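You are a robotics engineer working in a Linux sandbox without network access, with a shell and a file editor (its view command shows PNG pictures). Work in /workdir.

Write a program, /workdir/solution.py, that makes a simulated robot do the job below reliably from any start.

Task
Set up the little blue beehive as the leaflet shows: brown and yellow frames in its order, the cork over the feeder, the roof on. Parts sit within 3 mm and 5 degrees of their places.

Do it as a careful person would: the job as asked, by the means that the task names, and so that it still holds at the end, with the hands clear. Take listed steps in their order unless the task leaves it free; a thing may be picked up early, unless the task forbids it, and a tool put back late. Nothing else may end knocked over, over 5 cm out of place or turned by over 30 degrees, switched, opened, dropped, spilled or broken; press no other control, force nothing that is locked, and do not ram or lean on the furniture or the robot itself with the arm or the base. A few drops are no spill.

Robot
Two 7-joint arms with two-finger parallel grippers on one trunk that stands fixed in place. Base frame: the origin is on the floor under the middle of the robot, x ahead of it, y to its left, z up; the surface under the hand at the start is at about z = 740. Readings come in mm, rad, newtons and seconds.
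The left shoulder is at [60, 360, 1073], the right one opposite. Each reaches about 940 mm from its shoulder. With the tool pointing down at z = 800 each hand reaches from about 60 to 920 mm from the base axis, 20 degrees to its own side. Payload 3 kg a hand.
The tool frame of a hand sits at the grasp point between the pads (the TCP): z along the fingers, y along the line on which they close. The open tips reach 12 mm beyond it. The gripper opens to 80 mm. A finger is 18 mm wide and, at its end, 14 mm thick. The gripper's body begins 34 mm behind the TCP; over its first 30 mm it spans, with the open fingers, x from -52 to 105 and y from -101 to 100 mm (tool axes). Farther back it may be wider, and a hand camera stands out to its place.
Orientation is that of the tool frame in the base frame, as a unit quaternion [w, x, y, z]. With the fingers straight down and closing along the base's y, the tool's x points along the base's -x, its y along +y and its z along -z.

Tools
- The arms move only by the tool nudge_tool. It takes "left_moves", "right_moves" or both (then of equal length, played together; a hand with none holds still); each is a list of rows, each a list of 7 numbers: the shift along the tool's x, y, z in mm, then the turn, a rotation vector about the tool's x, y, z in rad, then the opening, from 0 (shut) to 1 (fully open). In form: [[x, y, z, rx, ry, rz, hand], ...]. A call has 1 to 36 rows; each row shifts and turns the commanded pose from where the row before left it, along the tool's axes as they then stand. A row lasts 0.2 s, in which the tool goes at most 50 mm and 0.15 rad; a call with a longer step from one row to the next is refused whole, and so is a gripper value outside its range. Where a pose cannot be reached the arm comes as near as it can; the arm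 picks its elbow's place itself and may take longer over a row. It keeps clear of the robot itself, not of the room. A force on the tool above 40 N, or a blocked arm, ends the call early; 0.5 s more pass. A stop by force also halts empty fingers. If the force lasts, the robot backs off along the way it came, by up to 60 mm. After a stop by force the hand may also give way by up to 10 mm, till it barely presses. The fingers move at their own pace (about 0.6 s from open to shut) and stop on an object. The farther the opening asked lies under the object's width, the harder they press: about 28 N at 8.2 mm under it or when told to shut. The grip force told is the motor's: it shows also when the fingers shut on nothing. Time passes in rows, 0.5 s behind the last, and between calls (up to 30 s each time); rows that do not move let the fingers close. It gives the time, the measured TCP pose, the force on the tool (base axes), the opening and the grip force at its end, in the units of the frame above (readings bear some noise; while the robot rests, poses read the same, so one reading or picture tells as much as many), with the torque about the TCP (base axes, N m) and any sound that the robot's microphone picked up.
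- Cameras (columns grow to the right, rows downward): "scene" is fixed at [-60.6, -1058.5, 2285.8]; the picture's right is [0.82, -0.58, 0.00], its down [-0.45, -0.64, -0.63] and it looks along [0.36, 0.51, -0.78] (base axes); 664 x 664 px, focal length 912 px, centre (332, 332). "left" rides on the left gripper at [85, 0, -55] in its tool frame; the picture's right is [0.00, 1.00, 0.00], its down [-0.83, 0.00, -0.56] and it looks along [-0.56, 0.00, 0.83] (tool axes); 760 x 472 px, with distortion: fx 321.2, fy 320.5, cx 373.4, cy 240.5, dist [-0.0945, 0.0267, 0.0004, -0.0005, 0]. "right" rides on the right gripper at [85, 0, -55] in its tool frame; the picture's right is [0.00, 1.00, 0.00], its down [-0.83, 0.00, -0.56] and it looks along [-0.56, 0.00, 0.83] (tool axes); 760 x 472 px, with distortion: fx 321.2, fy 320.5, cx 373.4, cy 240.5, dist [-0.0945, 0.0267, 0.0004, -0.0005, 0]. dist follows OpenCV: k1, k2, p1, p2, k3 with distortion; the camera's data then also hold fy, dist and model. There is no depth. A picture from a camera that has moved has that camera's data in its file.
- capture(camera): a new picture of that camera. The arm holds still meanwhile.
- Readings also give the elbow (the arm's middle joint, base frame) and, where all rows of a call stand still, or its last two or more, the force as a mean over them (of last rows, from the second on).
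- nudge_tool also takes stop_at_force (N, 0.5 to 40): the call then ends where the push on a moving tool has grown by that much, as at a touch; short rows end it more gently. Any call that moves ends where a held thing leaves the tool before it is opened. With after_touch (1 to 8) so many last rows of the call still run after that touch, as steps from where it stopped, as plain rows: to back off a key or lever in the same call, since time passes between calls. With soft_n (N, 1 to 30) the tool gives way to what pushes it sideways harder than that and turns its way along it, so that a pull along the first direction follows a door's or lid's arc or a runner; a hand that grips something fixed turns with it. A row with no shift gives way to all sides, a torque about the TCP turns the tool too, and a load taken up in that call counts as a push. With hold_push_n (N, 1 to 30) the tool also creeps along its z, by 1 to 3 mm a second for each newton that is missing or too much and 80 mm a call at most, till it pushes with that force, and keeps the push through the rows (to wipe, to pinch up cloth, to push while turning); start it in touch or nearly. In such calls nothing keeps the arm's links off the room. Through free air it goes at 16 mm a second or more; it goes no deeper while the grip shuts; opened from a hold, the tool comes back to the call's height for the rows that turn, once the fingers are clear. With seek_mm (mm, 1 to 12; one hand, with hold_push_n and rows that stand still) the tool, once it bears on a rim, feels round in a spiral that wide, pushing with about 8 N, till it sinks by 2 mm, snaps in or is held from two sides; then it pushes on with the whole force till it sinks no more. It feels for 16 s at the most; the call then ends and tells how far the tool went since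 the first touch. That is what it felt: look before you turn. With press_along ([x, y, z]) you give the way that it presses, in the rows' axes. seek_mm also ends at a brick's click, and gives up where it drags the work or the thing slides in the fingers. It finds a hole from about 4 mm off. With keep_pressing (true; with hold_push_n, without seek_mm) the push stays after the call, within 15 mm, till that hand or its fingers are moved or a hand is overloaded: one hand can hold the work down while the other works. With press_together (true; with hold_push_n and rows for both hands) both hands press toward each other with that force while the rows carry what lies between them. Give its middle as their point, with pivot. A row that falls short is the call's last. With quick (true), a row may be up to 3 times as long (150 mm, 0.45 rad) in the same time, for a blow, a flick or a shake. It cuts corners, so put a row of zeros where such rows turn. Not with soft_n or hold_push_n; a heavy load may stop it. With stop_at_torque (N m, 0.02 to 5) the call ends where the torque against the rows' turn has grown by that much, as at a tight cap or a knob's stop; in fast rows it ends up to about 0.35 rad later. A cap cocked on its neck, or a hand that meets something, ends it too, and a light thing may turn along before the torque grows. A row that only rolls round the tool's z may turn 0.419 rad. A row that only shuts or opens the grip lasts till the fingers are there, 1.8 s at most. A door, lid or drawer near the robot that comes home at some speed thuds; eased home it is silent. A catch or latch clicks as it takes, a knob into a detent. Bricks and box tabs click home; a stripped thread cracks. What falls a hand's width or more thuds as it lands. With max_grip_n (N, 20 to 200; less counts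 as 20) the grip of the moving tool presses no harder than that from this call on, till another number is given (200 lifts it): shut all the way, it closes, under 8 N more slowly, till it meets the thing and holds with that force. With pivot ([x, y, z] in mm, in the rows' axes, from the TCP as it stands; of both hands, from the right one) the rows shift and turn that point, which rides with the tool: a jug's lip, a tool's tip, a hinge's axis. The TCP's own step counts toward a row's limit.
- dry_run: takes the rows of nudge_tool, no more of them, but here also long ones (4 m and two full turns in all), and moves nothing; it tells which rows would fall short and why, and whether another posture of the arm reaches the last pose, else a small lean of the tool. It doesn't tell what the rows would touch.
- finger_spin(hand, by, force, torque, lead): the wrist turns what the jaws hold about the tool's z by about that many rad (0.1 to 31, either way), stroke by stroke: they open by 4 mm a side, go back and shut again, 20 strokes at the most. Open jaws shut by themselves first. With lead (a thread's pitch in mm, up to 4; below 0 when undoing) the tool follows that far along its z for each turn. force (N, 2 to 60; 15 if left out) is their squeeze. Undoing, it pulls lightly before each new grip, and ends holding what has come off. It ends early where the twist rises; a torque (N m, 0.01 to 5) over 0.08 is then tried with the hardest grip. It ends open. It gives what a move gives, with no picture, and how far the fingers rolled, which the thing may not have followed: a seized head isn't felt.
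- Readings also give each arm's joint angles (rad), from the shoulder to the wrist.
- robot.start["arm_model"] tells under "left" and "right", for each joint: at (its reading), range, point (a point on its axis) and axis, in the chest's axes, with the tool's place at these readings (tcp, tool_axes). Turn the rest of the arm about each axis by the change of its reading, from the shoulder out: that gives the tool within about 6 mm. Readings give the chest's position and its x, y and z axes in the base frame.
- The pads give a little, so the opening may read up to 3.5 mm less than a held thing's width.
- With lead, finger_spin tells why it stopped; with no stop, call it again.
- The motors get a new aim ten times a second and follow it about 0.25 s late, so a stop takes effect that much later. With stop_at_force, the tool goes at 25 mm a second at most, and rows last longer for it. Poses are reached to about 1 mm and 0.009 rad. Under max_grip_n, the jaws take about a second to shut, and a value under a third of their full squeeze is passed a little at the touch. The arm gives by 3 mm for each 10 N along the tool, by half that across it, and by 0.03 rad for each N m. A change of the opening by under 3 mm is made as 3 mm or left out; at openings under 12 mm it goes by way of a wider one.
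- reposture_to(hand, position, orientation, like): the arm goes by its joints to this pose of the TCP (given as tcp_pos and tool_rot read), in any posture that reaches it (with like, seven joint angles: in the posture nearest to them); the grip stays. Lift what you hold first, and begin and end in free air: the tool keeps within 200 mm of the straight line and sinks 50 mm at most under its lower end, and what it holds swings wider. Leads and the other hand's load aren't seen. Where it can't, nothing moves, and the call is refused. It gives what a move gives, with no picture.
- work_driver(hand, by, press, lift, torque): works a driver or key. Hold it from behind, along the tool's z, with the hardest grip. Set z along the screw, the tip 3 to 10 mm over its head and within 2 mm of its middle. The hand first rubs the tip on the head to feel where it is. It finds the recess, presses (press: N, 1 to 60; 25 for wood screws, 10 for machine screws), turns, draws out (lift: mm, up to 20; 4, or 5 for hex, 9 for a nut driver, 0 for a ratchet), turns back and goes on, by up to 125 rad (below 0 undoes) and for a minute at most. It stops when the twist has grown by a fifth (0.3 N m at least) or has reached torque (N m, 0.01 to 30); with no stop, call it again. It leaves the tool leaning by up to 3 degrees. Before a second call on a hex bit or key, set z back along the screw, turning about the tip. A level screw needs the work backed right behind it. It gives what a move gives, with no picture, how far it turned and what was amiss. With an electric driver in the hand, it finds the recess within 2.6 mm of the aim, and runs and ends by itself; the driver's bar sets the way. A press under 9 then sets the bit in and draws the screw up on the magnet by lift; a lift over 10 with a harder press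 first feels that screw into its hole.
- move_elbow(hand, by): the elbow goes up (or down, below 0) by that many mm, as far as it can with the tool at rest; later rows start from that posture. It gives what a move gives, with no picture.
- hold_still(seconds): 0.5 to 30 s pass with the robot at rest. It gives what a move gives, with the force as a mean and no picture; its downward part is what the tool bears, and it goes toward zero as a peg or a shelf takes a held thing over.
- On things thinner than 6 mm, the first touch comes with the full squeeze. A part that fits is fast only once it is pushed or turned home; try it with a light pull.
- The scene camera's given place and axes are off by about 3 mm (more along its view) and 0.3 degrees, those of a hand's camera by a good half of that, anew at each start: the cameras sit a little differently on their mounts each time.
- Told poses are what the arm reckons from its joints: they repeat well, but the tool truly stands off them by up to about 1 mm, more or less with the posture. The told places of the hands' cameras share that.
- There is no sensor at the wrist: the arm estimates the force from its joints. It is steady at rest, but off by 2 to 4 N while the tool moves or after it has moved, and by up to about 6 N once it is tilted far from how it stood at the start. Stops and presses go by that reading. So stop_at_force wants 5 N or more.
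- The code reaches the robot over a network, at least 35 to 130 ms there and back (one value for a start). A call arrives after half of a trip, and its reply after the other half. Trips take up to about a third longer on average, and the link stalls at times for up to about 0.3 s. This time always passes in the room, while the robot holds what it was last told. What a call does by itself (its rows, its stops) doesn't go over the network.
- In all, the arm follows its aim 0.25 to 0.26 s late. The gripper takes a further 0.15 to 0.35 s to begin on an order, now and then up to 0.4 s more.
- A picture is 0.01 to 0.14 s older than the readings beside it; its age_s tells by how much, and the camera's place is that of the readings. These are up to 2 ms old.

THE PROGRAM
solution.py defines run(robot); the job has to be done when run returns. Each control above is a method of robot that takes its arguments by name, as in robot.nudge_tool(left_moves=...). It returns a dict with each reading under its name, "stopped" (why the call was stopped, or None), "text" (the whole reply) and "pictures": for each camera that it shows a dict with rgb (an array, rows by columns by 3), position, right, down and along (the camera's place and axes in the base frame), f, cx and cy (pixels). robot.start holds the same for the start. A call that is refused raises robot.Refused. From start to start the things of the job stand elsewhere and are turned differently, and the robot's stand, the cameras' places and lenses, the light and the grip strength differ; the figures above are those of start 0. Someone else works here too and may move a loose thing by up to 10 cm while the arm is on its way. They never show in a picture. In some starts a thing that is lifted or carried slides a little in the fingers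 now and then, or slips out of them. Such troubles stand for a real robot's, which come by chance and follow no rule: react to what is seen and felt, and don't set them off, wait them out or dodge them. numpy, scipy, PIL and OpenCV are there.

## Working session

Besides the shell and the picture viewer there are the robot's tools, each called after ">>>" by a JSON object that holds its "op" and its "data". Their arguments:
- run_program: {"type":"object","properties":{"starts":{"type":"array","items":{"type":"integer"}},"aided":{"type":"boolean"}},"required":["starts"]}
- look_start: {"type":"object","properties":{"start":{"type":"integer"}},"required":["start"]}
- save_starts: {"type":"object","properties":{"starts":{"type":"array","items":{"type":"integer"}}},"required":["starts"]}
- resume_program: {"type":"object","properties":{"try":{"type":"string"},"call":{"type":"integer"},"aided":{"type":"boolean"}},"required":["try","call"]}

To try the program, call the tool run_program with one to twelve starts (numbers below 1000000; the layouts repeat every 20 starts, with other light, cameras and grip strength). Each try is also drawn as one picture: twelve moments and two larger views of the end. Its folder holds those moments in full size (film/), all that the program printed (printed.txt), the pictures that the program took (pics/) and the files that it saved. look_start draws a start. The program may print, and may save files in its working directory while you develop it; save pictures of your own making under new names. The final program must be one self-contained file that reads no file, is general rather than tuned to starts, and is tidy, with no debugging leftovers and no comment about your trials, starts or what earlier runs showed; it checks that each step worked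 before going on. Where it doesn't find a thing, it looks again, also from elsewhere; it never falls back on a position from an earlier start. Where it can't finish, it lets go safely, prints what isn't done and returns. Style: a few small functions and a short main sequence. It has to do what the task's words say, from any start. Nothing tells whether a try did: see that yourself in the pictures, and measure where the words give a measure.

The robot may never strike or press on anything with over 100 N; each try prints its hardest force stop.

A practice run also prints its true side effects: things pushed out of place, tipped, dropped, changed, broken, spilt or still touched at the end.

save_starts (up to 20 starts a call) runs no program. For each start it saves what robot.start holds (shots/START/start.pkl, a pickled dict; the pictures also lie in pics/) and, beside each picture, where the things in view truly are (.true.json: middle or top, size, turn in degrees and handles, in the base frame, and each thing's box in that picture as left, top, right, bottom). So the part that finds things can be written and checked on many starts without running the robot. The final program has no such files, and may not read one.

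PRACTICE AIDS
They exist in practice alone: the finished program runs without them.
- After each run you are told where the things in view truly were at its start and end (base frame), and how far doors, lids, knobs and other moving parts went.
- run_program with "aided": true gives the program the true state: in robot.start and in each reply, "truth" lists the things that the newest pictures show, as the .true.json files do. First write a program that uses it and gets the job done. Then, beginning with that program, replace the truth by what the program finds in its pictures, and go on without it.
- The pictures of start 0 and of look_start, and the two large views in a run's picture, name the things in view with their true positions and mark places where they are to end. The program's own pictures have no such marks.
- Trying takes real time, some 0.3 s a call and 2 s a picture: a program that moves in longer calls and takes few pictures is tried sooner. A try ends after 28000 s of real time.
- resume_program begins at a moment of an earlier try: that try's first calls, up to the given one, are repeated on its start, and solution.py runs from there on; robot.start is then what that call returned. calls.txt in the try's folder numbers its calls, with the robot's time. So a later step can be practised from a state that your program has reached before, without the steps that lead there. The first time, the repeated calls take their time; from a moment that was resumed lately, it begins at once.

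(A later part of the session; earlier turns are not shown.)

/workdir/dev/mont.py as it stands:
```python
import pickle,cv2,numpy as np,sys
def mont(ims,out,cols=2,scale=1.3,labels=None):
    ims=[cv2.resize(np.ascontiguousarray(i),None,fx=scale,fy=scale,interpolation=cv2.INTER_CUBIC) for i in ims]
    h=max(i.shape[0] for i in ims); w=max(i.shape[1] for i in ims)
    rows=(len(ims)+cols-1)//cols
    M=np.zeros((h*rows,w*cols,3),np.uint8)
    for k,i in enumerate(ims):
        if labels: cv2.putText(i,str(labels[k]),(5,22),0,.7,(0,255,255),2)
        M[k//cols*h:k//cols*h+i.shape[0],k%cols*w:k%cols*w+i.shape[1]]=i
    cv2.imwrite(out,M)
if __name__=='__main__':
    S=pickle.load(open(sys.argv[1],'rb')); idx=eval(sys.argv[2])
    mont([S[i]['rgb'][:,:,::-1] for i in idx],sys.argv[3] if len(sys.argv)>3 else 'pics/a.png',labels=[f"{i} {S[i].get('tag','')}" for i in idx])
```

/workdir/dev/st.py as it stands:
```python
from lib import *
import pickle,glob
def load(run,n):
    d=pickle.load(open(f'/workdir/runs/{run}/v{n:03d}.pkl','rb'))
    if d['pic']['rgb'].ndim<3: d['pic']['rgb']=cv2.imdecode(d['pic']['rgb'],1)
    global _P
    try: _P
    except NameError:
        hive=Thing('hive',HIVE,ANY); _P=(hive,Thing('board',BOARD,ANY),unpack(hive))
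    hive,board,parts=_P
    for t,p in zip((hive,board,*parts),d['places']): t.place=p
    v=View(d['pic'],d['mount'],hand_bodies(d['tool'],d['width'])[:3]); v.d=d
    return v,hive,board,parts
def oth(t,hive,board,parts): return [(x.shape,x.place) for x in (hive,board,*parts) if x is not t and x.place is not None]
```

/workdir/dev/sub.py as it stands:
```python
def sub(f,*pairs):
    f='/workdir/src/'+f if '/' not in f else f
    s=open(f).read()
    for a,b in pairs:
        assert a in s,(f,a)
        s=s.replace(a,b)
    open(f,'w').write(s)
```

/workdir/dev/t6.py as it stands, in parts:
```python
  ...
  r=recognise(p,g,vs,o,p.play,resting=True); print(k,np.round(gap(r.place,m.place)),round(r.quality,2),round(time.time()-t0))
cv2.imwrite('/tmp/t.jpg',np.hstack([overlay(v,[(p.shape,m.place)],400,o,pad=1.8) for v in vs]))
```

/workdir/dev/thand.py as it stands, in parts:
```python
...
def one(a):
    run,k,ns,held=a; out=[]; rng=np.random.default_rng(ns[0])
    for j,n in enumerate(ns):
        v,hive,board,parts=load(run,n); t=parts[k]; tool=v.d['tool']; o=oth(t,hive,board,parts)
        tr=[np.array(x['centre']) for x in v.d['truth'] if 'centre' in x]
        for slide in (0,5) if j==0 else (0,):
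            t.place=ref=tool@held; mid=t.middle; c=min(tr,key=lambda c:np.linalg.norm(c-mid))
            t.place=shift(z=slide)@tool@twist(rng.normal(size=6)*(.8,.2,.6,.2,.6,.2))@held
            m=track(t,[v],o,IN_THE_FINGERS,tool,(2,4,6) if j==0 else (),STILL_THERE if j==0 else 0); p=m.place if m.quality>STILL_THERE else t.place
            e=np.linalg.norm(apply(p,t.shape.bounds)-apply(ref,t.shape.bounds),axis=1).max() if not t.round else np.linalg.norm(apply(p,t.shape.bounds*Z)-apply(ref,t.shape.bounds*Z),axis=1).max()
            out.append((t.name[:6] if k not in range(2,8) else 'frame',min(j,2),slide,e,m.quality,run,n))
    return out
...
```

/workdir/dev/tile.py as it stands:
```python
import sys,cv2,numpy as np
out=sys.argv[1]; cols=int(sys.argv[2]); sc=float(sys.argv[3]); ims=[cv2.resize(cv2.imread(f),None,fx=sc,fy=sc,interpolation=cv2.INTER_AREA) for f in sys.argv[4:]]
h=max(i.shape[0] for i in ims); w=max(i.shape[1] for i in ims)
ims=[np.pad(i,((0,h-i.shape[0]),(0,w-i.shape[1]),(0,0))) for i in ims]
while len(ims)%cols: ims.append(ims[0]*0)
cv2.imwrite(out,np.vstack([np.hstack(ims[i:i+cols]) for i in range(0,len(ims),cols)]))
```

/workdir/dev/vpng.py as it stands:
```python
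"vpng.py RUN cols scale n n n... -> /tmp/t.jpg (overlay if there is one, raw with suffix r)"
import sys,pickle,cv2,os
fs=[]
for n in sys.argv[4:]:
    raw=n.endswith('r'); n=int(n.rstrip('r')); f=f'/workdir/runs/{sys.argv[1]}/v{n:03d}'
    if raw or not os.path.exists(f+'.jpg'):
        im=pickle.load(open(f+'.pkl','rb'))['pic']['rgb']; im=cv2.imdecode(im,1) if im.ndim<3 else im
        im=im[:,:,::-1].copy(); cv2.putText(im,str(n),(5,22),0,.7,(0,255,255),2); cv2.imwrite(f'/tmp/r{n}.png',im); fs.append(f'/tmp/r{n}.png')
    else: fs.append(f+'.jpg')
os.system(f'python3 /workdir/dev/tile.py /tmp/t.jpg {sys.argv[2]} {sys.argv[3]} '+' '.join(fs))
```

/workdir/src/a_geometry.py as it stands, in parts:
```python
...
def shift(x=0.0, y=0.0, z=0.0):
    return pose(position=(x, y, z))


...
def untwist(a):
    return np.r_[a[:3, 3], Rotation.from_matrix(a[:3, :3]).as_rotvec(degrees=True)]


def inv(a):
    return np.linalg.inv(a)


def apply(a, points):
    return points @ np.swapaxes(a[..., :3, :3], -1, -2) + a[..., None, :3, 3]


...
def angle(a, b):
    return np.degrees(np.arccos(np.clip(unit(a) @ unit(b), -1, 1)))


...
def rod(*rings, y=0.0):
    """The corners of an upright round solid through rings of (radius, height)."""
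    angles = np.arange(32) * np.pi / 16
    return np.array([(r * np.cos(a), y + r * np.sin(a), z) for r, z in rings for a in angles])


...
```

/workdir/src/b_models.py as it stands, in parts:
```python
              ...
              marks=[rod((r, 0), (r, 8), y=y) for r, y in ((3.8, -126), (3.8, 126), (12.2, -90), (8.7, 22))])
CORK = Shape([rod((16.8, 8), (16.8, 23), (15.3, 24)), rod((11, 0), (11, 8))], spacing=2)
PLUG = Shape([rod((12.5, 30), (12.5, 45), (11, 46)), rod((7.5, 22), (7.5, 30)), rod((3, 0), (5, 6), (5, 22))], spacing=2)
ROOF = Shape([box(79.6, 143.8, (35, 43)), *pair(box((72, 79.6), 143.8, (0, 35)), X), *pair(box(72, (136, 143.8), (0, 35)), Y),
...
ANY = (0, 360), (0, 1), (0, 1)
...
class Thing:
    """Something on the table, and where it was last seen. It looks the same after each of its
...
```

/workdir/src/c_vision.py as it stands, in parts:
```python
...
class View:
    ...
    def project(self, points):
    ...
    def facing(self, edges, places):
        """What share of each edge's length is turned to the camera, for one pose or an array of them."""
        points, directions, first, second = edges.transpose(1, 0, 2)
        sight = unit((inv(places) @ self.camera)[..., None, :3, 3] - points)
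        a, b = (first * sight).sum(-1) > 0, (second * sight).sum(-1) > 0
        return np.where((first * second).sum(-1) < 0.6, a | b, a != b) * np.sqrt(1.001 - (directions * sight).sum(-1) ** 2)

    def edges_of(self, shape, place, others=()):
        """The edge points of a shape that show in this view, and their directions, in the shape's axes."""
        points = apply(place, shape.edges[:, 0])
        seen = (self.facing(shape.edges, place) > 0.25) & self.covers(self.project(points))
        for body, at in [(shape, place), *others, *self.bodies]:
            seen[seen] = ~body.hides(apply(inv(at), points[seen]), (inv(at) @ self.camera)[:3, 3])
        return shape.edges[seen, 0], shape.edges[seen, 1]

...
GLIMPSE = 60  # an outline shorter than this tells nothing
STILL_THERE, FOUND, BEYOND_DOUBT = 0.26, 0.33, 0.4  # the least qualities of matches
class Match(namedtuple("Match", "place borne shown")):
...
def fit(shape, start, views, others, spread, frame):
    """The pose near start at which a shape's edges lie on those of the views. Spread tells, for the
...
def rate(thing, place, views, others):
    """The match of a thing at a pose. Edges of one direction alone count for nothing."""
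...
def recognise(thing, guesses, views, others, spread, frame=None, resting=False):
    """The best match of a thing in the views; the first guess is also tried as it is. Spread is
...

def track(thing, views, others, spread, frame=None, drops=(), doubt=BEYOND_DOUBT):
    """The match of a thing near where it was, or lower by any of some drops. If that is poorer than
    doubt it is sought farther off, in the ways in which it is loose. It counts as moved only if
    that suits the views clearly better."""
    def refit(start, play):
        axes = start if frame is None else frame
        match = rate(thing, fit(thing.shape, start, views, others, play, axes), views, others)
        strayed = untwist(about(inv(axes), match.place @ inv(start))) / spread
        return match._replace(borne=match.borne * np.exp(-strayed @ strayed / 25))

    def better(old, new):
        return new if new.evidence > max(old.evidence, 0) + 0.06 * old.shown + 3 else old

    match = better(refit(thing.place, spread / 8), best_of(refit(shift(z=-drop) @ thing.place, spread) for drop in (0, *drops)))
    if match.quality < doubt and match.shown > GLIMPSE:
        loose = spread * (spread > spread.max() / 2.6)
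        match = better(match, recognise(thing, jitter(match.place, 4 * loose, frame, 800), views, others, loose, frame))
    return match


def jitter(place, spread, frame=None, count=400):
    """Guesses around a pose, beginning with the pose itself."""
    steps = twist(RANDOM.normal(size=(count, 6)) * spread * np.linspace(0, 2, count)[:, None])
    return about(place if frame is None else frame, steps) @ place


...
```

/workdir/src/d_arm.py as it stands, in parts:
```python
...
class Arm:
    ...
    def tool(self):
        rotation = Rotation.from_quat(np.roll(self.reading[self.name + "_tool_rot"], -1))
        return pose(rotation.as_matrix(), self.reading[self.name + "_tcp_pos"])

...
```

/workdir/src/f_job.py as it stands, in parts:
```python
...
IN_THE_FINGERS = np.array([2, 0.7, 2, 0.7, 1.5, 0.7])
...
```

```bash
cd /workdir/dev; ./lg 012_start5 "LOCATE queen" 48; echo; ./lg 012_start2 "#175" 36
```

```text
#344 v105 LOCATE plug q0.54/278 [532.5 -388.8 773.2] tilt 1 err [1.5 -0.8 -1.8] 
#346 PLAN r c0.0 at[0. 0. 45.] w26 tilt1 wr-5 st404 rise0 > r c0.3 at[0. 0. 45.] w26 tilt0 wr12 st640 rise0 
#349 v106 follow plug q0.51/150 moved [0.1 0.4 0.1] err [1.6 -0.4 -1.6]
#351 SEIZED width 24.7 q3 [0.098, 0.354, -0.127]
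#354 v107 follow plug q0.35/127 moved [0. 3.4 -1.3] err [1.3 3.7 -2.9]
#354 v107 follow hive q0.00/0 moved [0. 0. 0.] err [1.5 0.1 0.8]
#354 v107 follow crown board q0.63/833 moved [-0.1 0.4 0.] err [1. -0.6 -0.6]
#356 STOP row 2 (right): touch 8
#357 v108 follow plug FALSE q0.19/97 moved [0. 0. 0.] err [0.4 4. -2.7]
#357 v108 follow hive q0.00/0 moved [0. 0. 0.] err [1.5 0.1 0.8]
#357 v108 follow crown board q0.58/789 moved [-0.1 -0.2 0.] err [0.9 -0.8 -0.6]
#357 at13 [-0.7 2. 3.3 0.3 0.1 -0.2] top [-0.6 1.7] high 3.4 F [-0.1, 0.8, -0.3]
#360 STOP row 1 (right): touch 8
#361 v109 follow plug q0.26/123 moved [-0. -0.1 -0.1] err [1.2 4. -2.7]
#361 v109 follow hive q0.00/0 moved [0. 0. 0.] err [1.5 0.1 0.8]
#361 v109 follow crown board q0.60/808 moved [0.1 -0.1 0.] err [1. -0.9 -0.6]
#361 at13 [0.2 -1.1 14.3 -0.2 -0. -0.1] top [0.2 -1.] high 14.3 F [0.6, -0.4, -0.4]
#364 STOP row 2 (right): touch 8
#365 v110 follow plug FALSE q0.19/100 moved [0. 0. 0.] err [1.1 3. -2.9]
#365 v110 follow hive q0.00/0 moved [0. 0. 0.] err [1.5 0.1 0.8]
#365 v110 follow crown board q0.61/783 moved [0. -0.2 -0.] err [1. -1.1 -0.6]
#365 at13 [0.1 2.1 3.1 -0.2 -0. -0.2] top [0.1 2.2] high 3.1 F [-0.9, -0.1, 1.0]
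#369 v111 follow plug FALSE q0.14/99 moved [0. 0. 0.] err [0.8 4.1 -2.8]
#369 v111 follow hive q0.00/0 moved [0. 0. 0.] err [1.5 0.1 0.8]
#369 v111 follow crown board q0.59/786 moved [0. -0.1 -0.] err [1. -1.3 -0.6]
#369 at13 [-1.3 2.6 3.2 0.4 0. 0.3] top [-1.3 2.2] high 3.3 F [-0.7, 1.4, 5.7]
#372 STOP row 1 (right): touch 8
#373 v112 follow plug q0.26/121 moved [0. -0. 0.1] err [0.4 3.9 -2.9]
#373 v112 follow hive q0.00/0 moved [0. 0. 0.] err [1.5 0.1 0.8]
#373 v112 follow crown board q0.62/800 moved [-0. 0.2 0.] err [1. -1.1 -0.6]
#373 at13 [1.3 -0.9 14.2 -0. 0. -0.2] top [1.4 -0.9] high 14.2 F [-0.2, -0.3, -0.1]
#376 STOP row 2 (right): touch 8
#377 v113 follow plug FALSE q0.18/97 moved [0. 0. 0.] err [0.6 3.7 -3.2]
#377 v113 follow hive q0.00/0 moved [0. 0. 0.] err [1.5 0.1 0.8]
#377 v113 follow crown board q0.57/790 moved [-0.1 -0. 0.] err [0.9 -1.1 -0.6]
#377 at13 [0.7 1.8 2.8 -0.1 -0. 0.5] top [0.6 1.9] high 2.9 F [-0.5, 0.3, 0.1]
#380 STOP row 2 (right): touch 8
#381 v114 follow plug FALSE q0.17/97 moved [0. 0. 0.] err [1.1 3.9 -2.9]
#381 v114 follow hive q0.00/0 moved [0. 0. 0.] err [1.5 0.1 0.8]
#381 v114 follow crown board q0.59/786 moved [0.2 0.1 -0.] err [1.1 -1.1 -0.6]
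#381 at13 [-2.2 2. 3.2 0.1 0.4 -0.] top [-1.9 1.9] high 3.3 F [-1.1, 1.0, 0.5]
#385 v115 follow plug FALSE q0.16/97 moved [0. 0. 0.] err [1.1 3.9 -2.9]
#385 v115 follow hive q0.00/0 moved [0. 0. 0.] err [1.5 0.1 0.8]
#385 v115 follow crown board q0.60/786 moved [-0.1 0. 0.] err [1. -1.1 -0.5]
#385 at13 [1.2 1.9 3.1 -0.2 -0.3 0.1] top [0.9 2.] high 3.2 F [-1.5, 1.1, 5.4]
#386 TROUBLE in put the plug does not go in
#388 v116 follow plug q0.34/129 moved [-0. -0.3 -0.2] err [0.5 2.8 -3.4]
#391 v117 follow plug q0.41/137 moved [-0.7 -0.9 1.4] err [2. 0.5 -1.4]

#175 v56 LOCATE yellowF q0.53/889 [842.9 -325.3 803.4] tilt 1 err [-0.1 -0.3 0.4] 
#177 PLAN r c4.2 at[19. 0. 100.] w16 tilt21 wr-48 st615 rise0 > r c6.3 at[19. 0. 100.] w16 tilt21 wr-80 st687 rise9 
#180 v57 follow yellowF q0.42/211 moved [-0. 0.1 0.] err [-0.1 -0.2 0.4]
#182 SEIZED width 15.0 q3 [-0.267, 0.831, 0.354]
#185 v58 follow yellowF q0.34/181 moved [-11.4 0. -4.8] err [-10.2 0.6 -3.4]
#187 STOP row 2 (right): touch 8
#188 v59 follow yellowF q0.37/182 moved [1.2 -1.1 -1.4] err [-9.3 0.3 -6.9]
#188 at18 [0.7 -0.9 62.4 -1. 0.3 0.1] top [1.1 0.7] high 62.8 F [-4.6, 2.5, 0.6]
#191 STOP row 2 (right): touch 8
#192 v60 follow yellowF q0.47/161 moved [-0.6 -0. -1.2] err [-9.8 -0. -9.]
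#192 at18 [-1.5 0.9 60.2 -0.4 1.1 0.1] top [0.2 1.5] high 61.4 F [-1.3, 1.6, -1.6]
#195 STOP row 2 (right): touch 8
#196 v61 follow yellowF q0.39/163 moved [0.4 -0. -0.] err [-11.1 0.4 -10.6]
#196 at18 [1.2 1. 58.6 0.4 -0.5 -0.3] top [0.4 0.4] high 59.1 F [-1.4, 1.2, -0.8]
#199 STOP row 2 (right): touch 8
#200 v62 follow yellowF q0.35/161 moved [0.4 -0.7 -0.4] err [-12.6 -0.3 -11.5]
#200 at18 [1.6 -1.7 54.7 -0.6 -1.4 0.1] top [-0.7 -0.8] high 56.3 F [0.1, 1.4, 0.6]
#203 STOP row 2 (right): touch 8
#204 v63 follow yellowF q0.37/165 moved [1.7 0.2 0.8] err [-11.5 0.2 -11.6]
#204 at18 [1.4 0.6 55.6 0.1 -1.1 0.1] top [-0.4 0.3] high 56.8 F [-1.0, 1.4, 0.0]
#207 STOP row 2 (right): touch 8
#208 v64 follow yellowF q0.39/163 moved [-0.3 -0.4 -0.] err [-12.2 0.3 -11.6]
#208 at18 [-0.6 0.4 55.7 -0.2 -0.6 0.3] top [-1.5 0.8] high 56.3 F [-1.9, -0.1, -0.7]
#211 STOP row 2 (right): touch 8
#212 v65 follow yellowF q0.34/168 moved [0.9 -0.3 0.3] err [-11.9 0.7 -11.5]
#212 at18 [2.5 0.8 55.7 -0.5 -0.9 -0.2] top [1.1 1.6] high 56.7 F [-2.3, -0.3, 0.7]
#215 STOP row 2 (right): touch 8
#216 v66 follow yellowF q0.34/173 moved [3.6 0. -0.3] err [-10.9 0.2 -13.5]
#216 at18 [5.5 -1.6 53.7 0.1 -3.3 0.1] top [0.3 -1.8] high 57.1 F [-1.0, 1.5, 0.6]
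#217 TROUBLE in put the yellowF does not go in
#219 v67 follow yellowF FALSE q0.19/194 moved [0. 0. 0.] err [-11.3 0.4 -14.1]
#221 v68 follow yellowF q0.35/196 moved [2.4 -0.5 10.6] err [-10. 0. -2.7]
#222 STOP row 5 (right): touch 8
#222 SET DOWN [844. -327. 924.3]
#228 v70 LOCATE yellowF q0.50/844 [846.6 -325.9 802.6] tilt 0 err [0.6 -0.9 -0.4] 
#230 PLAN r c4.3 at[19. 0. 100.] w16 tilt21 wr-48 st618 rise0 > r c6.3 at[19. 0. 100.] w16 tilt21 wr-80 st688 rise9 
```

```bash
cd /workdir/dev; export OMP_NUM_THREADS=1; python3 - <<'E'
from sub import sub
sub('c_vision.py',('''def track(thing, views, others, spread, frame=None, drops=(), doubt=BEYOND_DOUBT):
    """The match of a thing near where it was, or lower by any of some drops. If that is poorer than
    doubt it is sought farther off, in the ways in which it is loose. It counts as moved only if
    that suits the views clearly better."""''','''def track(thing, views, others, spread, frame=None, drops=()):
    """The match of a thing near where it was, or lower by any of some drops. If that is poor it is
    sought farther off, in the ways in which it is loose. It counts as moved only if that suits the
    views clearly better."""'''),
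('''    if match.quality < doubt and match.shown > GLIMPSE:
        loose = spread * (spread > spread.max() / 2.6)
        match = better(match, recognise(thing, jitter(match.place, 4 * loose, frame, 800), views, others, loose, frame))
    return match''','''    if match.quality < FOUND and match.shown > GLIMPSE:
        loose = spread * (spread > spread.max() / 2.6)
        far = recognise(thing, jitter(match.place, 4 * loose, frame, 800), views, others, loose, frame)
        if far.quality > BEYOND_DOUBT:
            return better(match, far)
    return match'''))
E
sed -i 's/(2,4,6) if j==0 else (),STILL_THERE if j==0 else 0)/(2,4,6))/' thand.py; ls /tmp/hand.pkl || python3 mkhand.py; time python3 thand.py "range(0,13)"
```

```text
/tmp/hand.pkl
('cork', 0, 0) 8 med 0.6 >4: 0 >8: 0 q [0.29 0.36]
('cork', 0, 5) 8 med 0.7 >4: 0 >8: 0 q [0.33 0.38]
('cork', 1, 0) 8 med 0.9 >4: 0 >8: 0 q [0.1 0.2]
('cork', 2, 0) 4 med 0.9 >4: 0 >8: 0 q [0.19 0.26]
('crown ', 0, 0) 11 med 1.2 >4: 0 >8: 0 q [0.46 0.52]
('crown ', 0, 5) 11 med 1.2 >4: 1 >8: 0 q [0.49 0.53]
('crown ', 1, 0) 11 med 1.3 >4: 0 >8: 0 q [0.46 0.53]
('crown ', 2, 0) 14 med 1.0 >4: 0 >8: 0 q [0.52 0.56]
('entran', 0, 0) 13 med 0.9 >4: 0 >8: 0 q [0.44 0.47]
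('entran', 0, 5) 13 med 0.7 >4: 0 >8: 0 q [0.45 0.49]
('entran', 1, 0) 13 med 1.3 >4: 0 >8: 0 q [0.44 0.48]
('entran', 2, 0) 3 med 1.1 >4: 0 >8: 0 q [0.04 0.2 ]
('feeder', 0, 0) 33 med 1.2 >4: 0 >8: 0 q [0.42 0.46]
('feeder', 0, 5) 33 med 0.7 >4: 0 >8: 0 q [0.44 0.49]
('feeder', 1, 0) 33 med 1.3 >4: 0 >8: 0 q [0.44 0.51]
('feeder', 2, 0) 31 med 1.1 >4: 0 >8: 0 q [0.   0.36]
('frame', 0, 0) 84 med 1.2 >4: 3 >8: 0 q [0.33 0.45]
('frame', 0, 5) 84 med 1.2 >4: 2 >8: 0 q [0.36 0.47]
('frame', 1, 0) 84 med 2.0 >4: 4 >8: 1 q [0.39 0.47]
('frame', 2, 0) 106 med 2.1 >4: 6 >8: 0 q [0.34 0.52]
('queen ', 0, 0) 7 med 1.0 >4: 0 >8: 0 q [0.08 0.15]
('queen ', 0, 5) 7 med 3.7 >4: 3 >8: 0 q [0.05 0.09]
('queen ', 1, 0) 7 med 0.7 >4: 0 >8: 0 q [0.12 0.17]
('queen ', 2, 0) 5 med 1.5 >4: 1 >8: 1 q [0.07 0.11]
('roof', 0, 0) 8 med 1.2 >4: 0 >8: 0 q [0.37 0.43]
('roof', 0, 5) 8 med 1.1 >4: 0 >8: 0 q [0.38 0.44]
('roof', 1, 0) 8 med 1.4 >4: 0 >8: 0 q [0.37 0.41]
('roof', 2, 0) 8 med 1.5 >4: 0 >8: 0 q [0.37 0.43]
[('_start6', 45, 0, 9), ('_start2', 128, 0, 12)]
real	3m4.624s
user	5m54.709s
sys	0m4.323s
```

```bash
cd /workdir/dev; export OMP_NUM_THREADS=1; cat lib.py | head -40; python3 - <<'E'
from st import *
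data=pickle.load(open('/tmp/hand.pkl','rb'))
ims=[]
for run,k,ns,held in [d for d in data if d[1]==11][:6]:
    v,hive,board,parts=load(run,ns[0]); t=parts[k]; tool=v.d['tool']; o=oth(t,hive,board,parts)
    t.place=tool@held
    m=track(t,[v],o,IN_THE_FINGERS,tool,(2,4,6))
    c=min([np.array(x['centre']) for x in v.d['truth'] if 'centre' in x],key=lambda c:np.linalg.norm(c-t.middle))
    print(run,ns,untwist(held),'q',m.quality,m.shown, 'err',t.middle-c, 'anyq',rate(Thing('',PLUG,ANY),m.place,[v],o).quality)
    im=(255*(np.clip(v.rgb,0,255)/255)**.7).astype(np.uint8)[:,:,::-1]
    s=4; c0=v.project(t.middle).astype(int); x0,y0=c0[0]-60,max(0,c0[1]-70)
    im=cv2.resize(im[y0:y0+140,x0:x0+120],None,fx=s,fy=s,interpolation=cv2.INTER_CUBIC)
    for a in v.project(apply(m.place,v.edges_of(t.shape,m.place,o)[0])): cv2.circle(im,tuple(np.int32((a-(x0,y0)+.5)*s)),1,(0,255,0),-1)
    ims.append(im)
cv2.imwrite('/tmp/t.jpg',np.vstack([np.hstack(ims[:3]),np.hstack(ims[3:6])]))
E
```

```text
import sys,glob,pickle,json
sys.path.insert(0,'/workdir/dev')
for f in sorted(glob.glob('/workdir/src/*.py')): exec(compile(open(f).read(),f,'exec'),globals())
from mont import mont
np.set_printoptions(suppress=True,precision=2,linewidth=160)
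def overlay(view,items,size=640,others=(),pad=1.25,gamma=.75,focus=None):
    px=[view.project(apply(p,view.edges_of(s,p,others)[0])) for s,p in items]
    allp=np.vstack(px) if focus is None else view.project(focus)
    if len(allp)<2: allp=np.array([[0,0],[760,472]])
    c=(allp.min(0)+allp.max(0))/2; k=size/(pad*np.ptp(allp,axis=0).max()+10)
    M=np.float32([[k,0,size/2-c[0]*k],[0,k,size/2-c[1]*k]])
    im=(255*(np.clip(cv2.warpAffine(view.rgb[:,:,::-1].copy(),M,(size,size),flags=cv2.INTER_CUBIC),0,255)/255)**gamma).astype(np.uint8)
    for q in np.vstack(px): cv2.circle(im,tuple(np.int32(((q-c)*k+size/2)*16)),20,(255,0,255),-1,cv2.LINE_AA,4)
    return im
def refine_planes(shape,obs,reach=2.5,free_pose=False):
    "obs: list of (view, place, others); prints the offset that each axis-aligned face wants"
    keys={}; rows=[]
    E=shape.edges
    for view,place,others in obs:
        P,D=view.edges_of(shape,place,others)
        if not len(P): continue
        idx=[np.argmin(abs(E[:,0]-p).sum(1)+abs(E[:,1]-d).sum(1)) for p,d in zip(P,D)]
        W=apply(place,P); px,n=view.outline(W,D@place[:3,:3].T); off,c=view.nearest_edges(px,n,reach)
        for j,i in enumerate(idx):
            r={}
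            for nn in E[i,2:]:
                a=np.argmax(abs(nn))
                if abs(nn[a])>.999: k=('xyz'[a],round(E[i,0,a],2)); v=np.eye(3)[a]
                elif abs(nn[2])<.01: k=('r',round(E[i,0,2]) if abs(E[i,1,2])<.5 else -1); v=nn
                else: continue
                r[keys.setdefault(k,len(keys))]=(view.project(W[j]+.1*place[:3,:3]@v)-px[j])@n[j]/.1
            rows.append((r,off[j],c[j]))
    A=np.zeros((len(rows),len(keys)))
    for i,(r,_,_) in enumerate(rows):
        for k,v in r.items(): A[i,k]=v
    b=np.array([r[1] for r in rows]); w0=np.array([r[2] for r in rows]); x=np.zeros(len(keys))
    for it in range(10):
        w=w0/np.sqrt(1+((A@x-b)/.5)**2); H=(A*w[:,None]).T@(A*w[:,None])+.05*np.eye(len(keys)); x=np.linalg.solve(H,(A*w[:,None]).T@(b*w))
    sd=np.sqrt(np.diag(np.linalg.inv(H)))
    for a in 'xyzr':
011_start6 [148, 149] [  -0.77   -0.66   44.6  -179.74   -0.01    0.41] q 0.2528580167544892 143.7370552521465 err [ 1.8   1.22 -1.8 ] anyq 0.3330699500965634
011_start7 [129, 130, 131] [   5.85   -0.02   43.66 -179.42   -0.     14.36] q 0.30178495319912163 162.2895098700525 err [ 0.06  1.35 -1.83] anyq 0.3753651309490823
012_start15 [148, 149, 150] [  9.54   0.    44.   178.92   0.   -19.7 ] q 0.14700263930501195 162.02993299963143 err [ 0.47  0.61 -1.52] anyq 0.18098912049539523
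012_start2 [126, 127, 128] [  6.84  -0.01  44.34 179.33   0.   -15.4 ] q 0.33478634726527534 162.45846097230518 err [ 1.76  0.31 -1.55] anyq 0.4155699828332544
012_start3 [108, 109, 110] [  -1.16   -0.07   46.7    -0.01 -178.67   -0.44] q 0.30929396622626976 154.18273625992614 err [ 1.56 -2.31 -1.38] anyq 0.37723781547613905
012_start4 [118, 119] [  10.05    0.     44.   -178.81   -0.     20.66] q 0.18367958140474952 162.15016108377378 err [ 1.97  1.71 -1.33] anyq 0.2546784756177136
```

View /tmp/t.jpg

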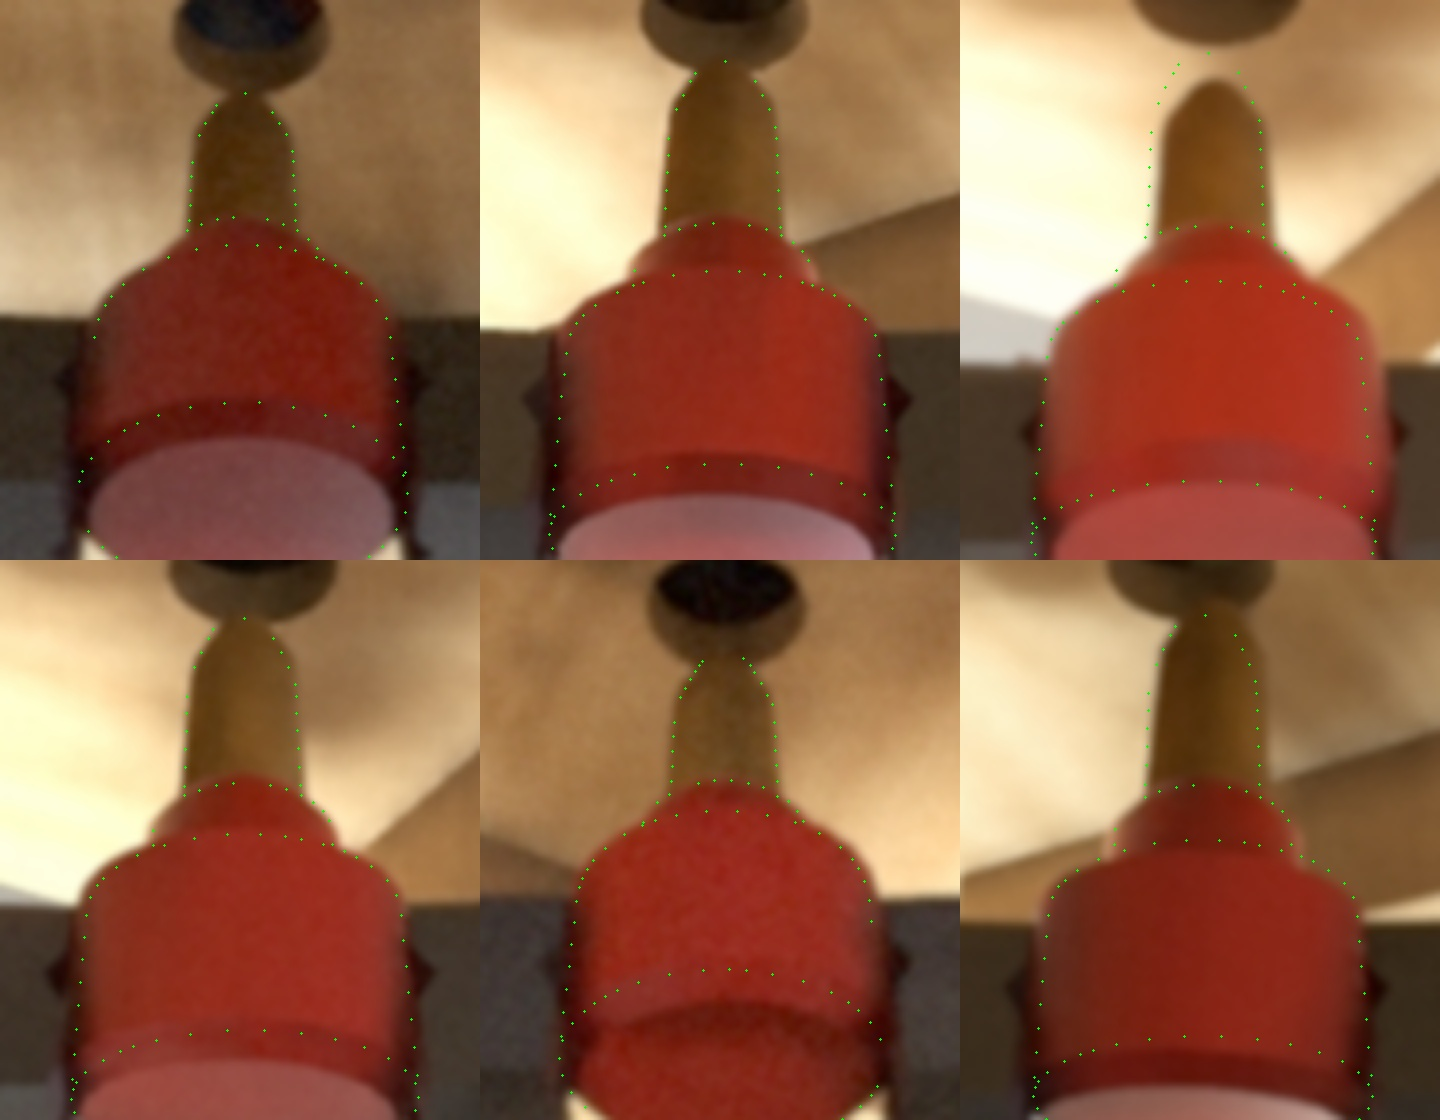

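```bash
cd /workdir/dev; export OMP_NUM_THREADS=1; python3 - <<'E'
from st import *
v,hive,board,parts=load('012_start3',108)
for n in (20,104,108,112,113):
    v,*_=load('012_start3',n)
    for x in v.d['truth']:
        if any(s in x['name'] for s in ('plug','cork')): print(n,{k:x[k] for k in x if k!='box'})
E
cat dims.py
```

```text
20 {'name': 'queen cell plug', 'centre': [527.0, -387.0, 765.0], 'size': [26.0, 25.0, 46.0], 'yaw': -89.0, 'tilt': 90, 'foot_top_z': [750.0, 780.0]}
20 {'name': 'cork bung', 'centre': [570.0, -417.0, 764.0], 'size': [34.0, 33.0, 24.0], 'yaw': -84.0, 'tilt': 0, 'foot_top_z': [752.0, 776.0]}
104 {'name': 'queen cell plug', 'centre': [527.0, -387.0, 765.0], 'size': [26.0, 25.0, 46.0], 'yaw': -89.0, 'tilt': 90, 'foot_top_z': [750.0, 780.0]}
104 {'name': 'cork bung', 'centre': [654.0, -80.0, 884.0], 'size': [34.0, 33.0, 24.0], 'yaw': -10.0, 'tilt': 0, 'foot_top_z': [872.0, 896.0]}
108 {'name': 'queen cell plug', 'centre': [655.0, 33.0, 912.0], 'size': [26.0, 25.0, 46.0], 'yaw': 37.0, 'tilt': 1, 'foot_top_z': [889.0, 936.0]}
108 {'name': 'cork bung', 'centre': [654.0, -80.0, 884.0], 'size': [34.0, 33.0, 24.0], 'yaw': -10.0, 'tilt': 0, 'foot_top_z': [872.0, 896.0]}
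112 {'name': 'queen cell plug', 'centre': [654.0, 33.0, 873.0], 'size': [26.0, 25.0, 46.0], 'yaw': 37.0, 'tilt': 0, 'foot_top_z': [850.0, 896.0]}
112 {'name': 'cork bung', 'centre': [654.0, -80.0, 884.0], 'size': [34.0, 33.0, 24.0], 'yaw': -10.0, 'tilt': 0, 'foot_top_z': [872.0, 896.0]}
113 {'name': 'queen cell plug', 'centre': [654.0, 33.0, 873.0], 'size': [26.0, 25.0, 46.0], 'yaw': 37.0, 'tilt': 0, 'foot_top_z': [850.0, 896.0]}
113 {'name': 'cork bung', 'centre': [654.0, -80.0, 884.0], 'size': [34.0, 33.0, 24.0], 'yaw': -10.0, 'tilt': 0, 'foot_top_z': [872.0, 896.0]}
"dims.py NAME.. : face offsets wanted by static triples of views"
from st import *
import re,collections
def groups(name,pat='01[12]'):
    for f in sorted(glob.glob(f'/workdir/runs/{pat}*/log.txt')):
        L=[l for l in open(f) if re.search('LOCATE|follow|SITS|SEIZED',l) and 'follow hive' not in l]
        for a,b in zip(L,L[1:]):
            m=re.search(r'v(\d+) LOCATE (.*?) +q([\d.]+)',a)
            if m and name in m[2] and 'follow '+m[2] in b and 'FALSE' not in b:
                mv=[float(x) for x in re.search(r'moved \[(.*?)\]',b)[1].split()]
                if np.linalg.norm(mv)<9: n=int(m[1]); yield f.split('/')[3],(n-1,n,int(re.search(r' v(\d+)',b)[1])),m[2],np.array([float(x) for x in re.search(r'\[(.*?)\]',a)[1].split()])
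def key(n,p,shape):
    a=np.argmax(abs(n)); d=round(float(n@p),1)
    if abs(n[a])>.9999:
        if a==2 or (a==0 and shape is GATE) or (a==1 and shape is CROWN): return ('xyz'[a],round(float(p[a]),1),int(np.sign(n[a])))
        return ('xyz'[a],abs(round(float(p[a]),1)),int(np.sign(n[a]*p[a])))
    if shape is CROWN: return None
    return ('r' if abs(n[2])<.01 else 'c',d,1)
for name in sys.argv[1:]:
    G=[]
    for run,ns,full,mid in list(groups(name))[-16:]:
        vs=[load(run,n)[0] for n in ns]; _,hive,board,parts=load(run,ns[2])
        t=min([p for p in parts if p.name==full],key=lambda p:np.linalg.norm(p.middle-mid)); o=oth(t,hive,board,parts); shape=t.shape
        g=[]
        for k,v in enumerate(vs):
            pl=fit(shape,t.place,[v],o,t.play/2,t.place) if k==2 else t.place
            P,D=v.edges_of(shape,pl,o)
            if not len(P): continue
            E=shape.edges; idx=[np.argmin(abs(E[:,0]-p).sum(1)+abs(E[:,1]-d).sum(1)) for p,d in zip(P,D)]
            W=apply(pl,P); px,n=v.outline(W,D@pl[:3,:3].T); off,c=v.nearest_edges(px,n,3.5)
            off=off+((px-v.project(apply(t.place,P)))*n).sum(1)
            J=((v.project(apply(about(t.place,NUDGES),W))-px)*n).sum(-1).T/.01
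            C=((v.project(apply(about(v.camera,NUDGES),W))-px)*n).sum(-1).T/.01
            rows=[]
            for j,i in enumerate(idx):
                N=E[i,2:]; ks=[key(x,E[i,0],shape) for x in N]; r=collections.Counter()
                dirs=np.linalg.pinv(N,rcond=.3).T
                for kk,dd in zip(ks,dirs):
                    if kk: r[kk]+=(v.project(W[j]+.1*pl[:3,:3]@dd)-px[j])@n[j]/.1
                rows.append(r)
            g.append((J,C,rows,off,c))
        G.append(g)
    keys=sorted({k for g in G for x in g for r in x[2] for k in r}); K=len(keys); ki={k:i for i,k in enumerate(keys)}
    N=K+24*len(G); A=[];b=[];w0=[]
    for gi,g in enumerate(G):
        for vi,(J,C,rows,off,c) in enumerate(g):
            M=np.zeros((len(off),N)); o=K+24*gi; M[:,o:o+6]=J; M[:,o+6+6*vi:o+12+6*vi]=C
            for j,r in enumerate(rows):
                for k,x in r.items(): M[j,ki[k]]=x
            A.append(M); b.append(off); w0.append(c)
    A=np.vstack(A); b=np.hstack(b); w0=np.hstack(w0); x=np.zeros(N)
    pri=np.r_[np.full(K,1/1.),np.tile(np.r_[1/np.array([4,4,4,5,5,5.]),np.tile(1.5/np.array([.3,.3,.3,.1,.1,.1]),3)],len(G))]**2
    for it in range(12):
        w=w0/np.sqrt(1+((A@x-b)/(2 if it<3 else .6))**2); B=A*w[:,None]; H=B.T@B+np.diag(pri); x=np.linalg.solve(H,B.T@(b*w))
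    sd=np.sqrt(np.diag(np.linalg.inv(H))); print(name,len(G))
    for a in 'xyzrc':
        l=[f"{k[1]:g}{'+' if k[2]>0 else '-'}>{k[1]+k[2]*x[i]:.1f}{'?' if sd[i]>.45 else ''}" for k,i in ki.items() if k[0]==a and sd[i]<.8]
        if l: print('  ',a,' '.join(l))
```

```bash
cd /workdir/dev; export OMP_NUM_THREADS=1; python3 - <<'E'
from sub import sub
sub('c_vision.py',('(first * second).sum(-1) < 0.6','(first * second).sum(-1) < 0.8'))
sub('b_models.py',('rod((12.5, 30), (12.5, 45), (11, 46))','rod((12.5, 30), (12.5, 44), (10.7, 46))'),('rod((16.8, 8), (16.8, 23), (15.3, 24))','rod((16.8, 8), (16.8, 22), (14.8, 24))'))
E
cat > t10.py <<'E'
from st import *
data=pickle.load(open('/tmp/hand.pkl','rb'))
ims=[]
for K in (11,10):
  for run,k,ns,held in [d for d in data if d[1]==K][:4]:
    v,hive,board,parts=load(run,ns[0]); t=parts[k]; tool=v.d['tool']; o=oth(t,hive,board,parts)
    t.place=shift(z=1)@tool@held
    p=fit(t.shape,t.place,[v],o,IN_THE_FINGERS,tool); m=rate(t,p,[v],o)
    c=min([np.array(x['centre']) for x in v.d['truth'] if 'centre' in x],key=lambda c:np.linalg.norm(c-t.middle))
    t.place=p
    print(run,ns,untwist(inv(tool)@p),'q %.2f'%m.quality,int(m.shown), 'err',t.middle-c, 'anyq %.2f'%rate(Thing('',t.shape,ANY),m.place,[v],o).quality)
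    im=(255*(np.clip(v.rgb,0,255)/255)**.7).astype(np.uint8)[:,:,::-1]
    s=2.5; c0=v.project(t.middle).astype(int); x0,y0=c0[0]-75,max(0,c0[1]-70)
    im=cv2.resize(im[y0:y0+190,x0:x0+150],None,fx=s,fy=s,interpolation=cv2.INTER_CUBIC)
    for a in v.project(apply(m.place,v.edges_of(t.shape,m.place,o)[0])): cv2.circle(im,tuple(np.int32((a-(x0,y0)+.5)*s)),1,(0,255,0),-1)
    ims.append(im)
cv2.imwrite('/tmp/t.jpg',np.vstack([np.hstack(ims[:4]),np.hstack(ims[4:8])]))
E
python3 t10.py
```

```text
011_start6 [148, 149] [   1.34   -0.66   42.59 -179.82   -0.02    0.38] q 0.38 168 err [ 0.77 -0.64  0.21] anyq 0.46
011_start7 [129, 130, 131] [  7.76  -0.06  42.13 179.09   0.04 -14.67] q 0.43 167 err [-0.82 -0.51 -0.63] anyq 0.53
012_start15 [148, 149, 150] [  9.57   0.67  42.75 178.59   0.04 -20.06] q 0.25 165 err [ 0.01  0.98 -0.31] anyq 0.32
012_start2 [126, 127, 128] [  8.44   0.12  43.08 178.76   0.08 -15.66] q 0.42 168 err [ 0.34 -0.64 -0.59] anyq 0.51
011_start6 [117, 118] [   2.06   -0.62   19.24 -179.28    0.03    4.21] q 0.31 177 err [ 1.08 -0.45 -0.66] anyq 0.39
011_start7 [121, 122] [  -0.7     0.23   20.31   -0.   -178.74    0.1 ] q 0.41 182 err [-0.35 -0.08 -0.41] anyq 0.46
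012_start1 [99, 100, 101] [ -0.27  -0.05  21.98 179.95   0.02   0.46] q 0.43 198 err [-0.38  0.21 -0.68] anyq 0.50
012_start13 [123, 124] [   1.64   -0.29   21.43   -0.02 -177.83   -0.73] q 0.39 203 err [ 0.01  0.63 -0.77] anyq 0.47
```

View /tmp/t.jpg

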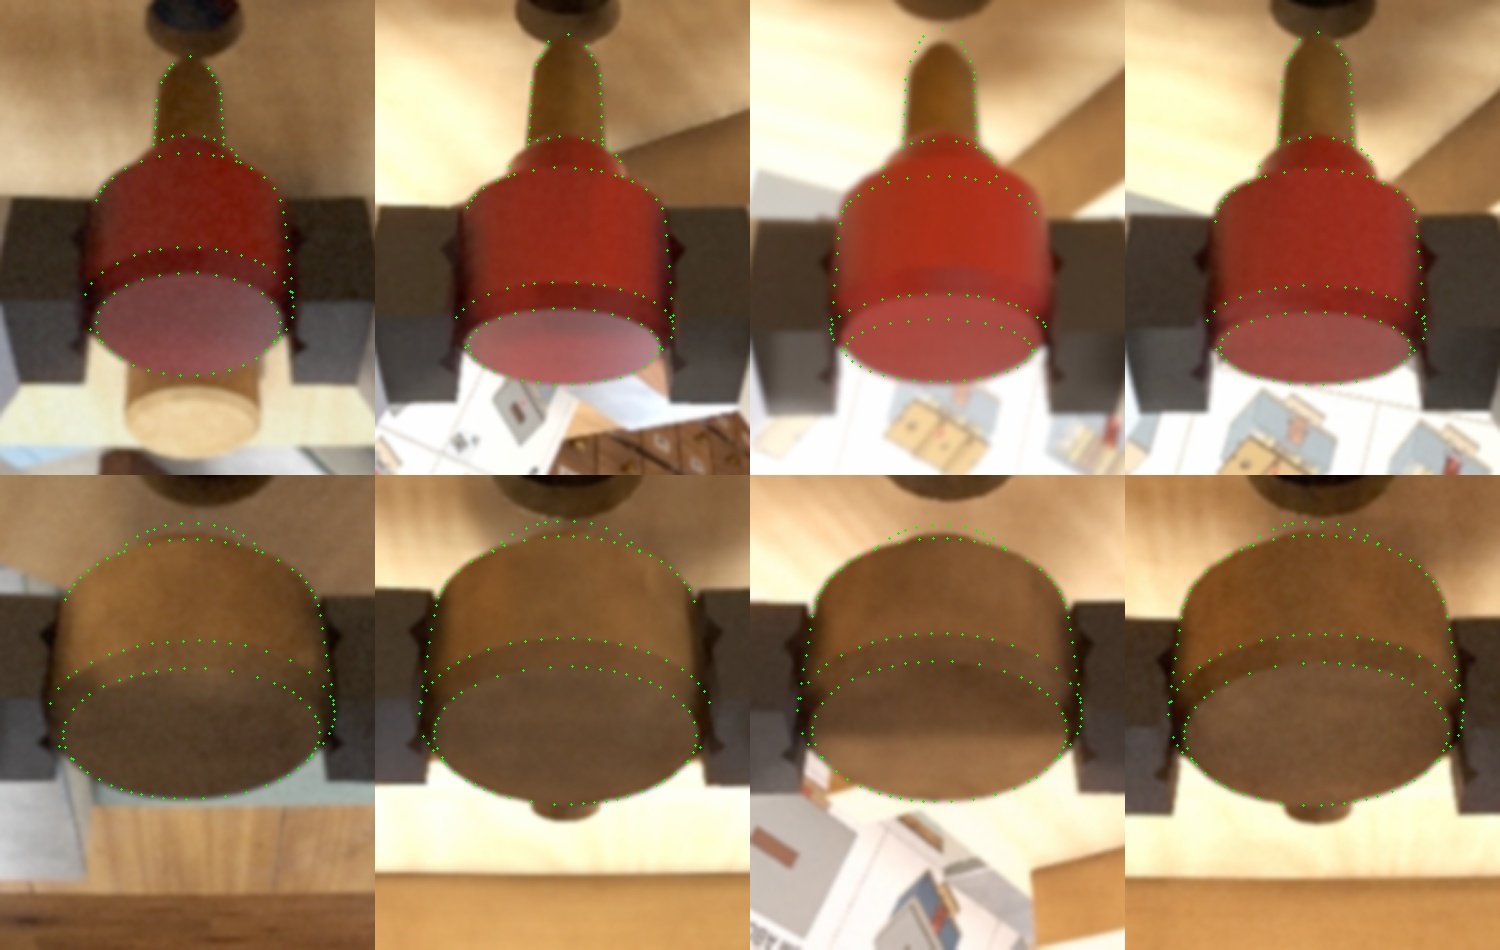

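```bash
cd /workdir/dev; ./lg 012_start2 "LOCATE roof" 14; grep -n "" ../runs/012_start2/calls.txt | sed -n '455,475p' | cut -c1-260; python3 - <<'E'
from st import *
for n in range(132,138):
    v,hive,board,parts=load('012_start2',n); print(n,v.d['call'],v.d['arm'],v.d['tool'][:3,3],round(angle(v.d['tool'][:3,2],-Z),1),v.d['joints'])
E
```

```text
#442 v132 LOCATE roof q0.62/1932 [881.8 330.3 782.4] tilt 0 err [-0.2 0.3 -1.6] 
#444 PLAN l c14.2 at[0. 0. 59.] w21 tilt12 wr-43 st705 rise0 > l c2.0 at[0. 0. 59.] w21 tilt0 wr-18 st704 rise0 
#447 v133 follow roof q0.51/628 moved [-0.2 -1.1 0.1] err [-0.5 -0.8 -1.6]
#448 TROUBLE in seize the fingers met something beside the roof
#452 v135 LOCATE roof q0.62/1932 [882.4 330. 782.2] tilt 0 err [-0.6 0. -1.8] 
#454 PLAN l c14.3 at[0. 0. 59.] w21 tilt12 wr-43 st705 rise0 > l c2.0 at[0. 0. 59.] w21 tilt0 wr-18 st704 rise0 
#457 v136 follow roof q0.51/623 moved [-0.4 -1.2 0.1] err [-1. -1.2 -1.7]
#458 TROUBLE in seize the fingers met something beside the roof
#462 v138 LOCATE roof q0.61/1925 [882.6 330.1 782.4] tilt 0 err [-0.4 0.1 -1.6] 
#464 PLAN l c15.3 at[0. 1. 59.] w21 tilt15 wr-44 st705 rise0 > l c1.9 at[0. 1. 59.] w21 tilt10 wr-18 st687 rise0 
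#467 v139 follow roof q0.50/608 moved [-0.6 -0.3 0.5] err [-1. -0.2 -1.1]
#468 TROUBLE in seize the fingers met something beside the roof
#472 v141 LOCATE roof q0.62/1934 [882.7 329.9 782.3] tilt 0 err [-0.3 -0.1 -1.7] 
#474 PLAN l c15.4 at[0. 1. 59.] w21 tilt15 wr-44 st705 rise0 > l c1.9 at[0. 1. 59.] w21 tilt10 wr-18 st687 rise0 
455:455 1007.2 s nudge_tool
456:456 1011.0 s nudge_tool
457:457 1011.0 s capture
458:458 1013.8 s nudge_tool
459:459 1017.5 s nudge_tool
460:460 1017.6 s capture
461:461 1021.8 s nudge_tool
462:462 1021.8 s capture
463:463 1027.5 s dry_run
464:464 1027.6 s dry_run
465:465 1033.3 s nudge_tool
466:466 1037.2 s nudge_tool
467:467 1037.2 s capture
468:468 1040.0 s nudge_tool
469:469 1043.5 s nudge_tool
470:470 1043.6 s capture
471:471 1047.8 s nudge_tool
472:472 1047.9 s capture
473:473 1053.0 s dry_run
474:474 1053.0 s dry_run
475:475 1058.8 s nudge_tool
132 442 left [845.1 307.4 948. ] 3.8 [0.284, 0.922, -0.375, 1.04, 0.318, 1.164, 0.688]
133 447 left [875.  329.5 844.6] 11.6 [0.059, 1.059, -0.037, 1.052, 0.04, 0.829, -1.546]
134 450 left [847.2 354.6 944.1] 4.1 [0.073, 0.892, -0.115, 1.056, 0.108, 1.129, -0.866]
135 452 left [844.9 307.  948.5] 4.1 [0.278, 0.913, -0.36, 1.051, 0.307, 1.154, 0.689]
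136 457 left [875.3 330.6 844.1] 11.8 [0.049, 1.058, -0.019, 1.054, 0.023, 0.822, -1.545]
137 460 left [846.3 353.8 944.4] 4.5 [0.099, 0.881, -0.154, 1.079, 0.14, 1.114, -0.874]
```

```bash
cd /workdir/dev; ./lg 012_start0 "#16[0-9]" 14; python3 - <<'E'
from st import *
for n in (50,51,52,53,54):
    v,hive,board,parts=load('012_start0',n); print(n,v.d['arm'],v.d['tool'][:3,3],[(x['centre'],x['tilt'],x['yaw']) for x in v.d['truth'] if 'yellow' in x['name']])
E
python3 vpng.py 012_start0 2 1 52r 53r 54r 55r
```

```text
#161 PLAN r c3.1 at[15. 0. 98.] w16 tilt0 wr-40 st650 rise0 > r c4.5 at[15. 0. 98.] w16 tilt0 wr-76 st659 rise9 
#164 v53 follow yellowF q0.68/184 moved [-0.1 0.2 -0.] err [1.1 0. -0.1]
#166 SEIZED width 14.8 q3 [-0.22, 0.798, 0.166]
#168 STOP row 6 (right): the held thing left the tool None
#168 TROUBLE in put the right arm stopped short (row 6 (right): the held thing left the tool; the commanded pose i
#170 TROUBLE in set_down the yellowF has slipped out of the fingers
#185 FIND yellowF [621.6 312.4 754.4] 91
#199 FIND yellowF [622.3 312.8 749.4] 86
#213 FIND yellowF [558.9 396.7 760.2] 83
#227 FIND yellowF [464.8 58.6 789.9] 7
#241 FIND yellowF [522.9 365.5 765.8] 100
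#245 v86 LOCATE yellowF q0.43/764 [525.9 364. 750.8] tilt 93 err [-281.1 592. -69.2] 
#245 NO PLAN
#245 TROUBLE in unwedge no hand can get at the yellowF
50 right [ 696.5 -134.3  967.7] [([795.0, -425.0, 803.0], 0, -90.0), ([795.0, -465.0, 803.0], 0, -90.0), ([795.0, -505.0, 803.0], 0, -90.0)]
51 right [ 778.9 -407.5  950.5] [([795.0, -425.0, 803.0], 0, -90.0), ([795.0, -465.0, 803.0], 0, -90.0), ([795.0, -505.0, 803.0], 0, -90.0)]
52 right [ 776.7 -438.3  950.3] [([795.0, -425.0, 803.0], 0, -90.0), ([795.0, -465.0, 803.0], 0, -90.0), ([795.0, -505.0, 803.0], 0, -90.0)]
53 right [ 781.  -425.9  890.3] [([795.0, -425.0, 803.0], 0, -90.0), ([795.0, -465.0, 803.0], 0, -90.0), ([795.0, -505.0, 803.0], 0, -90.0)]
54 right [ 744.3 -249.4 1005.2] [([807.0, -228.0, 820.0], 127, 7.0), ([795.0, -465.0, 803.0], 0, -90.0), ([795.0, -505.0, 803.0], 0, -90.0)]
```

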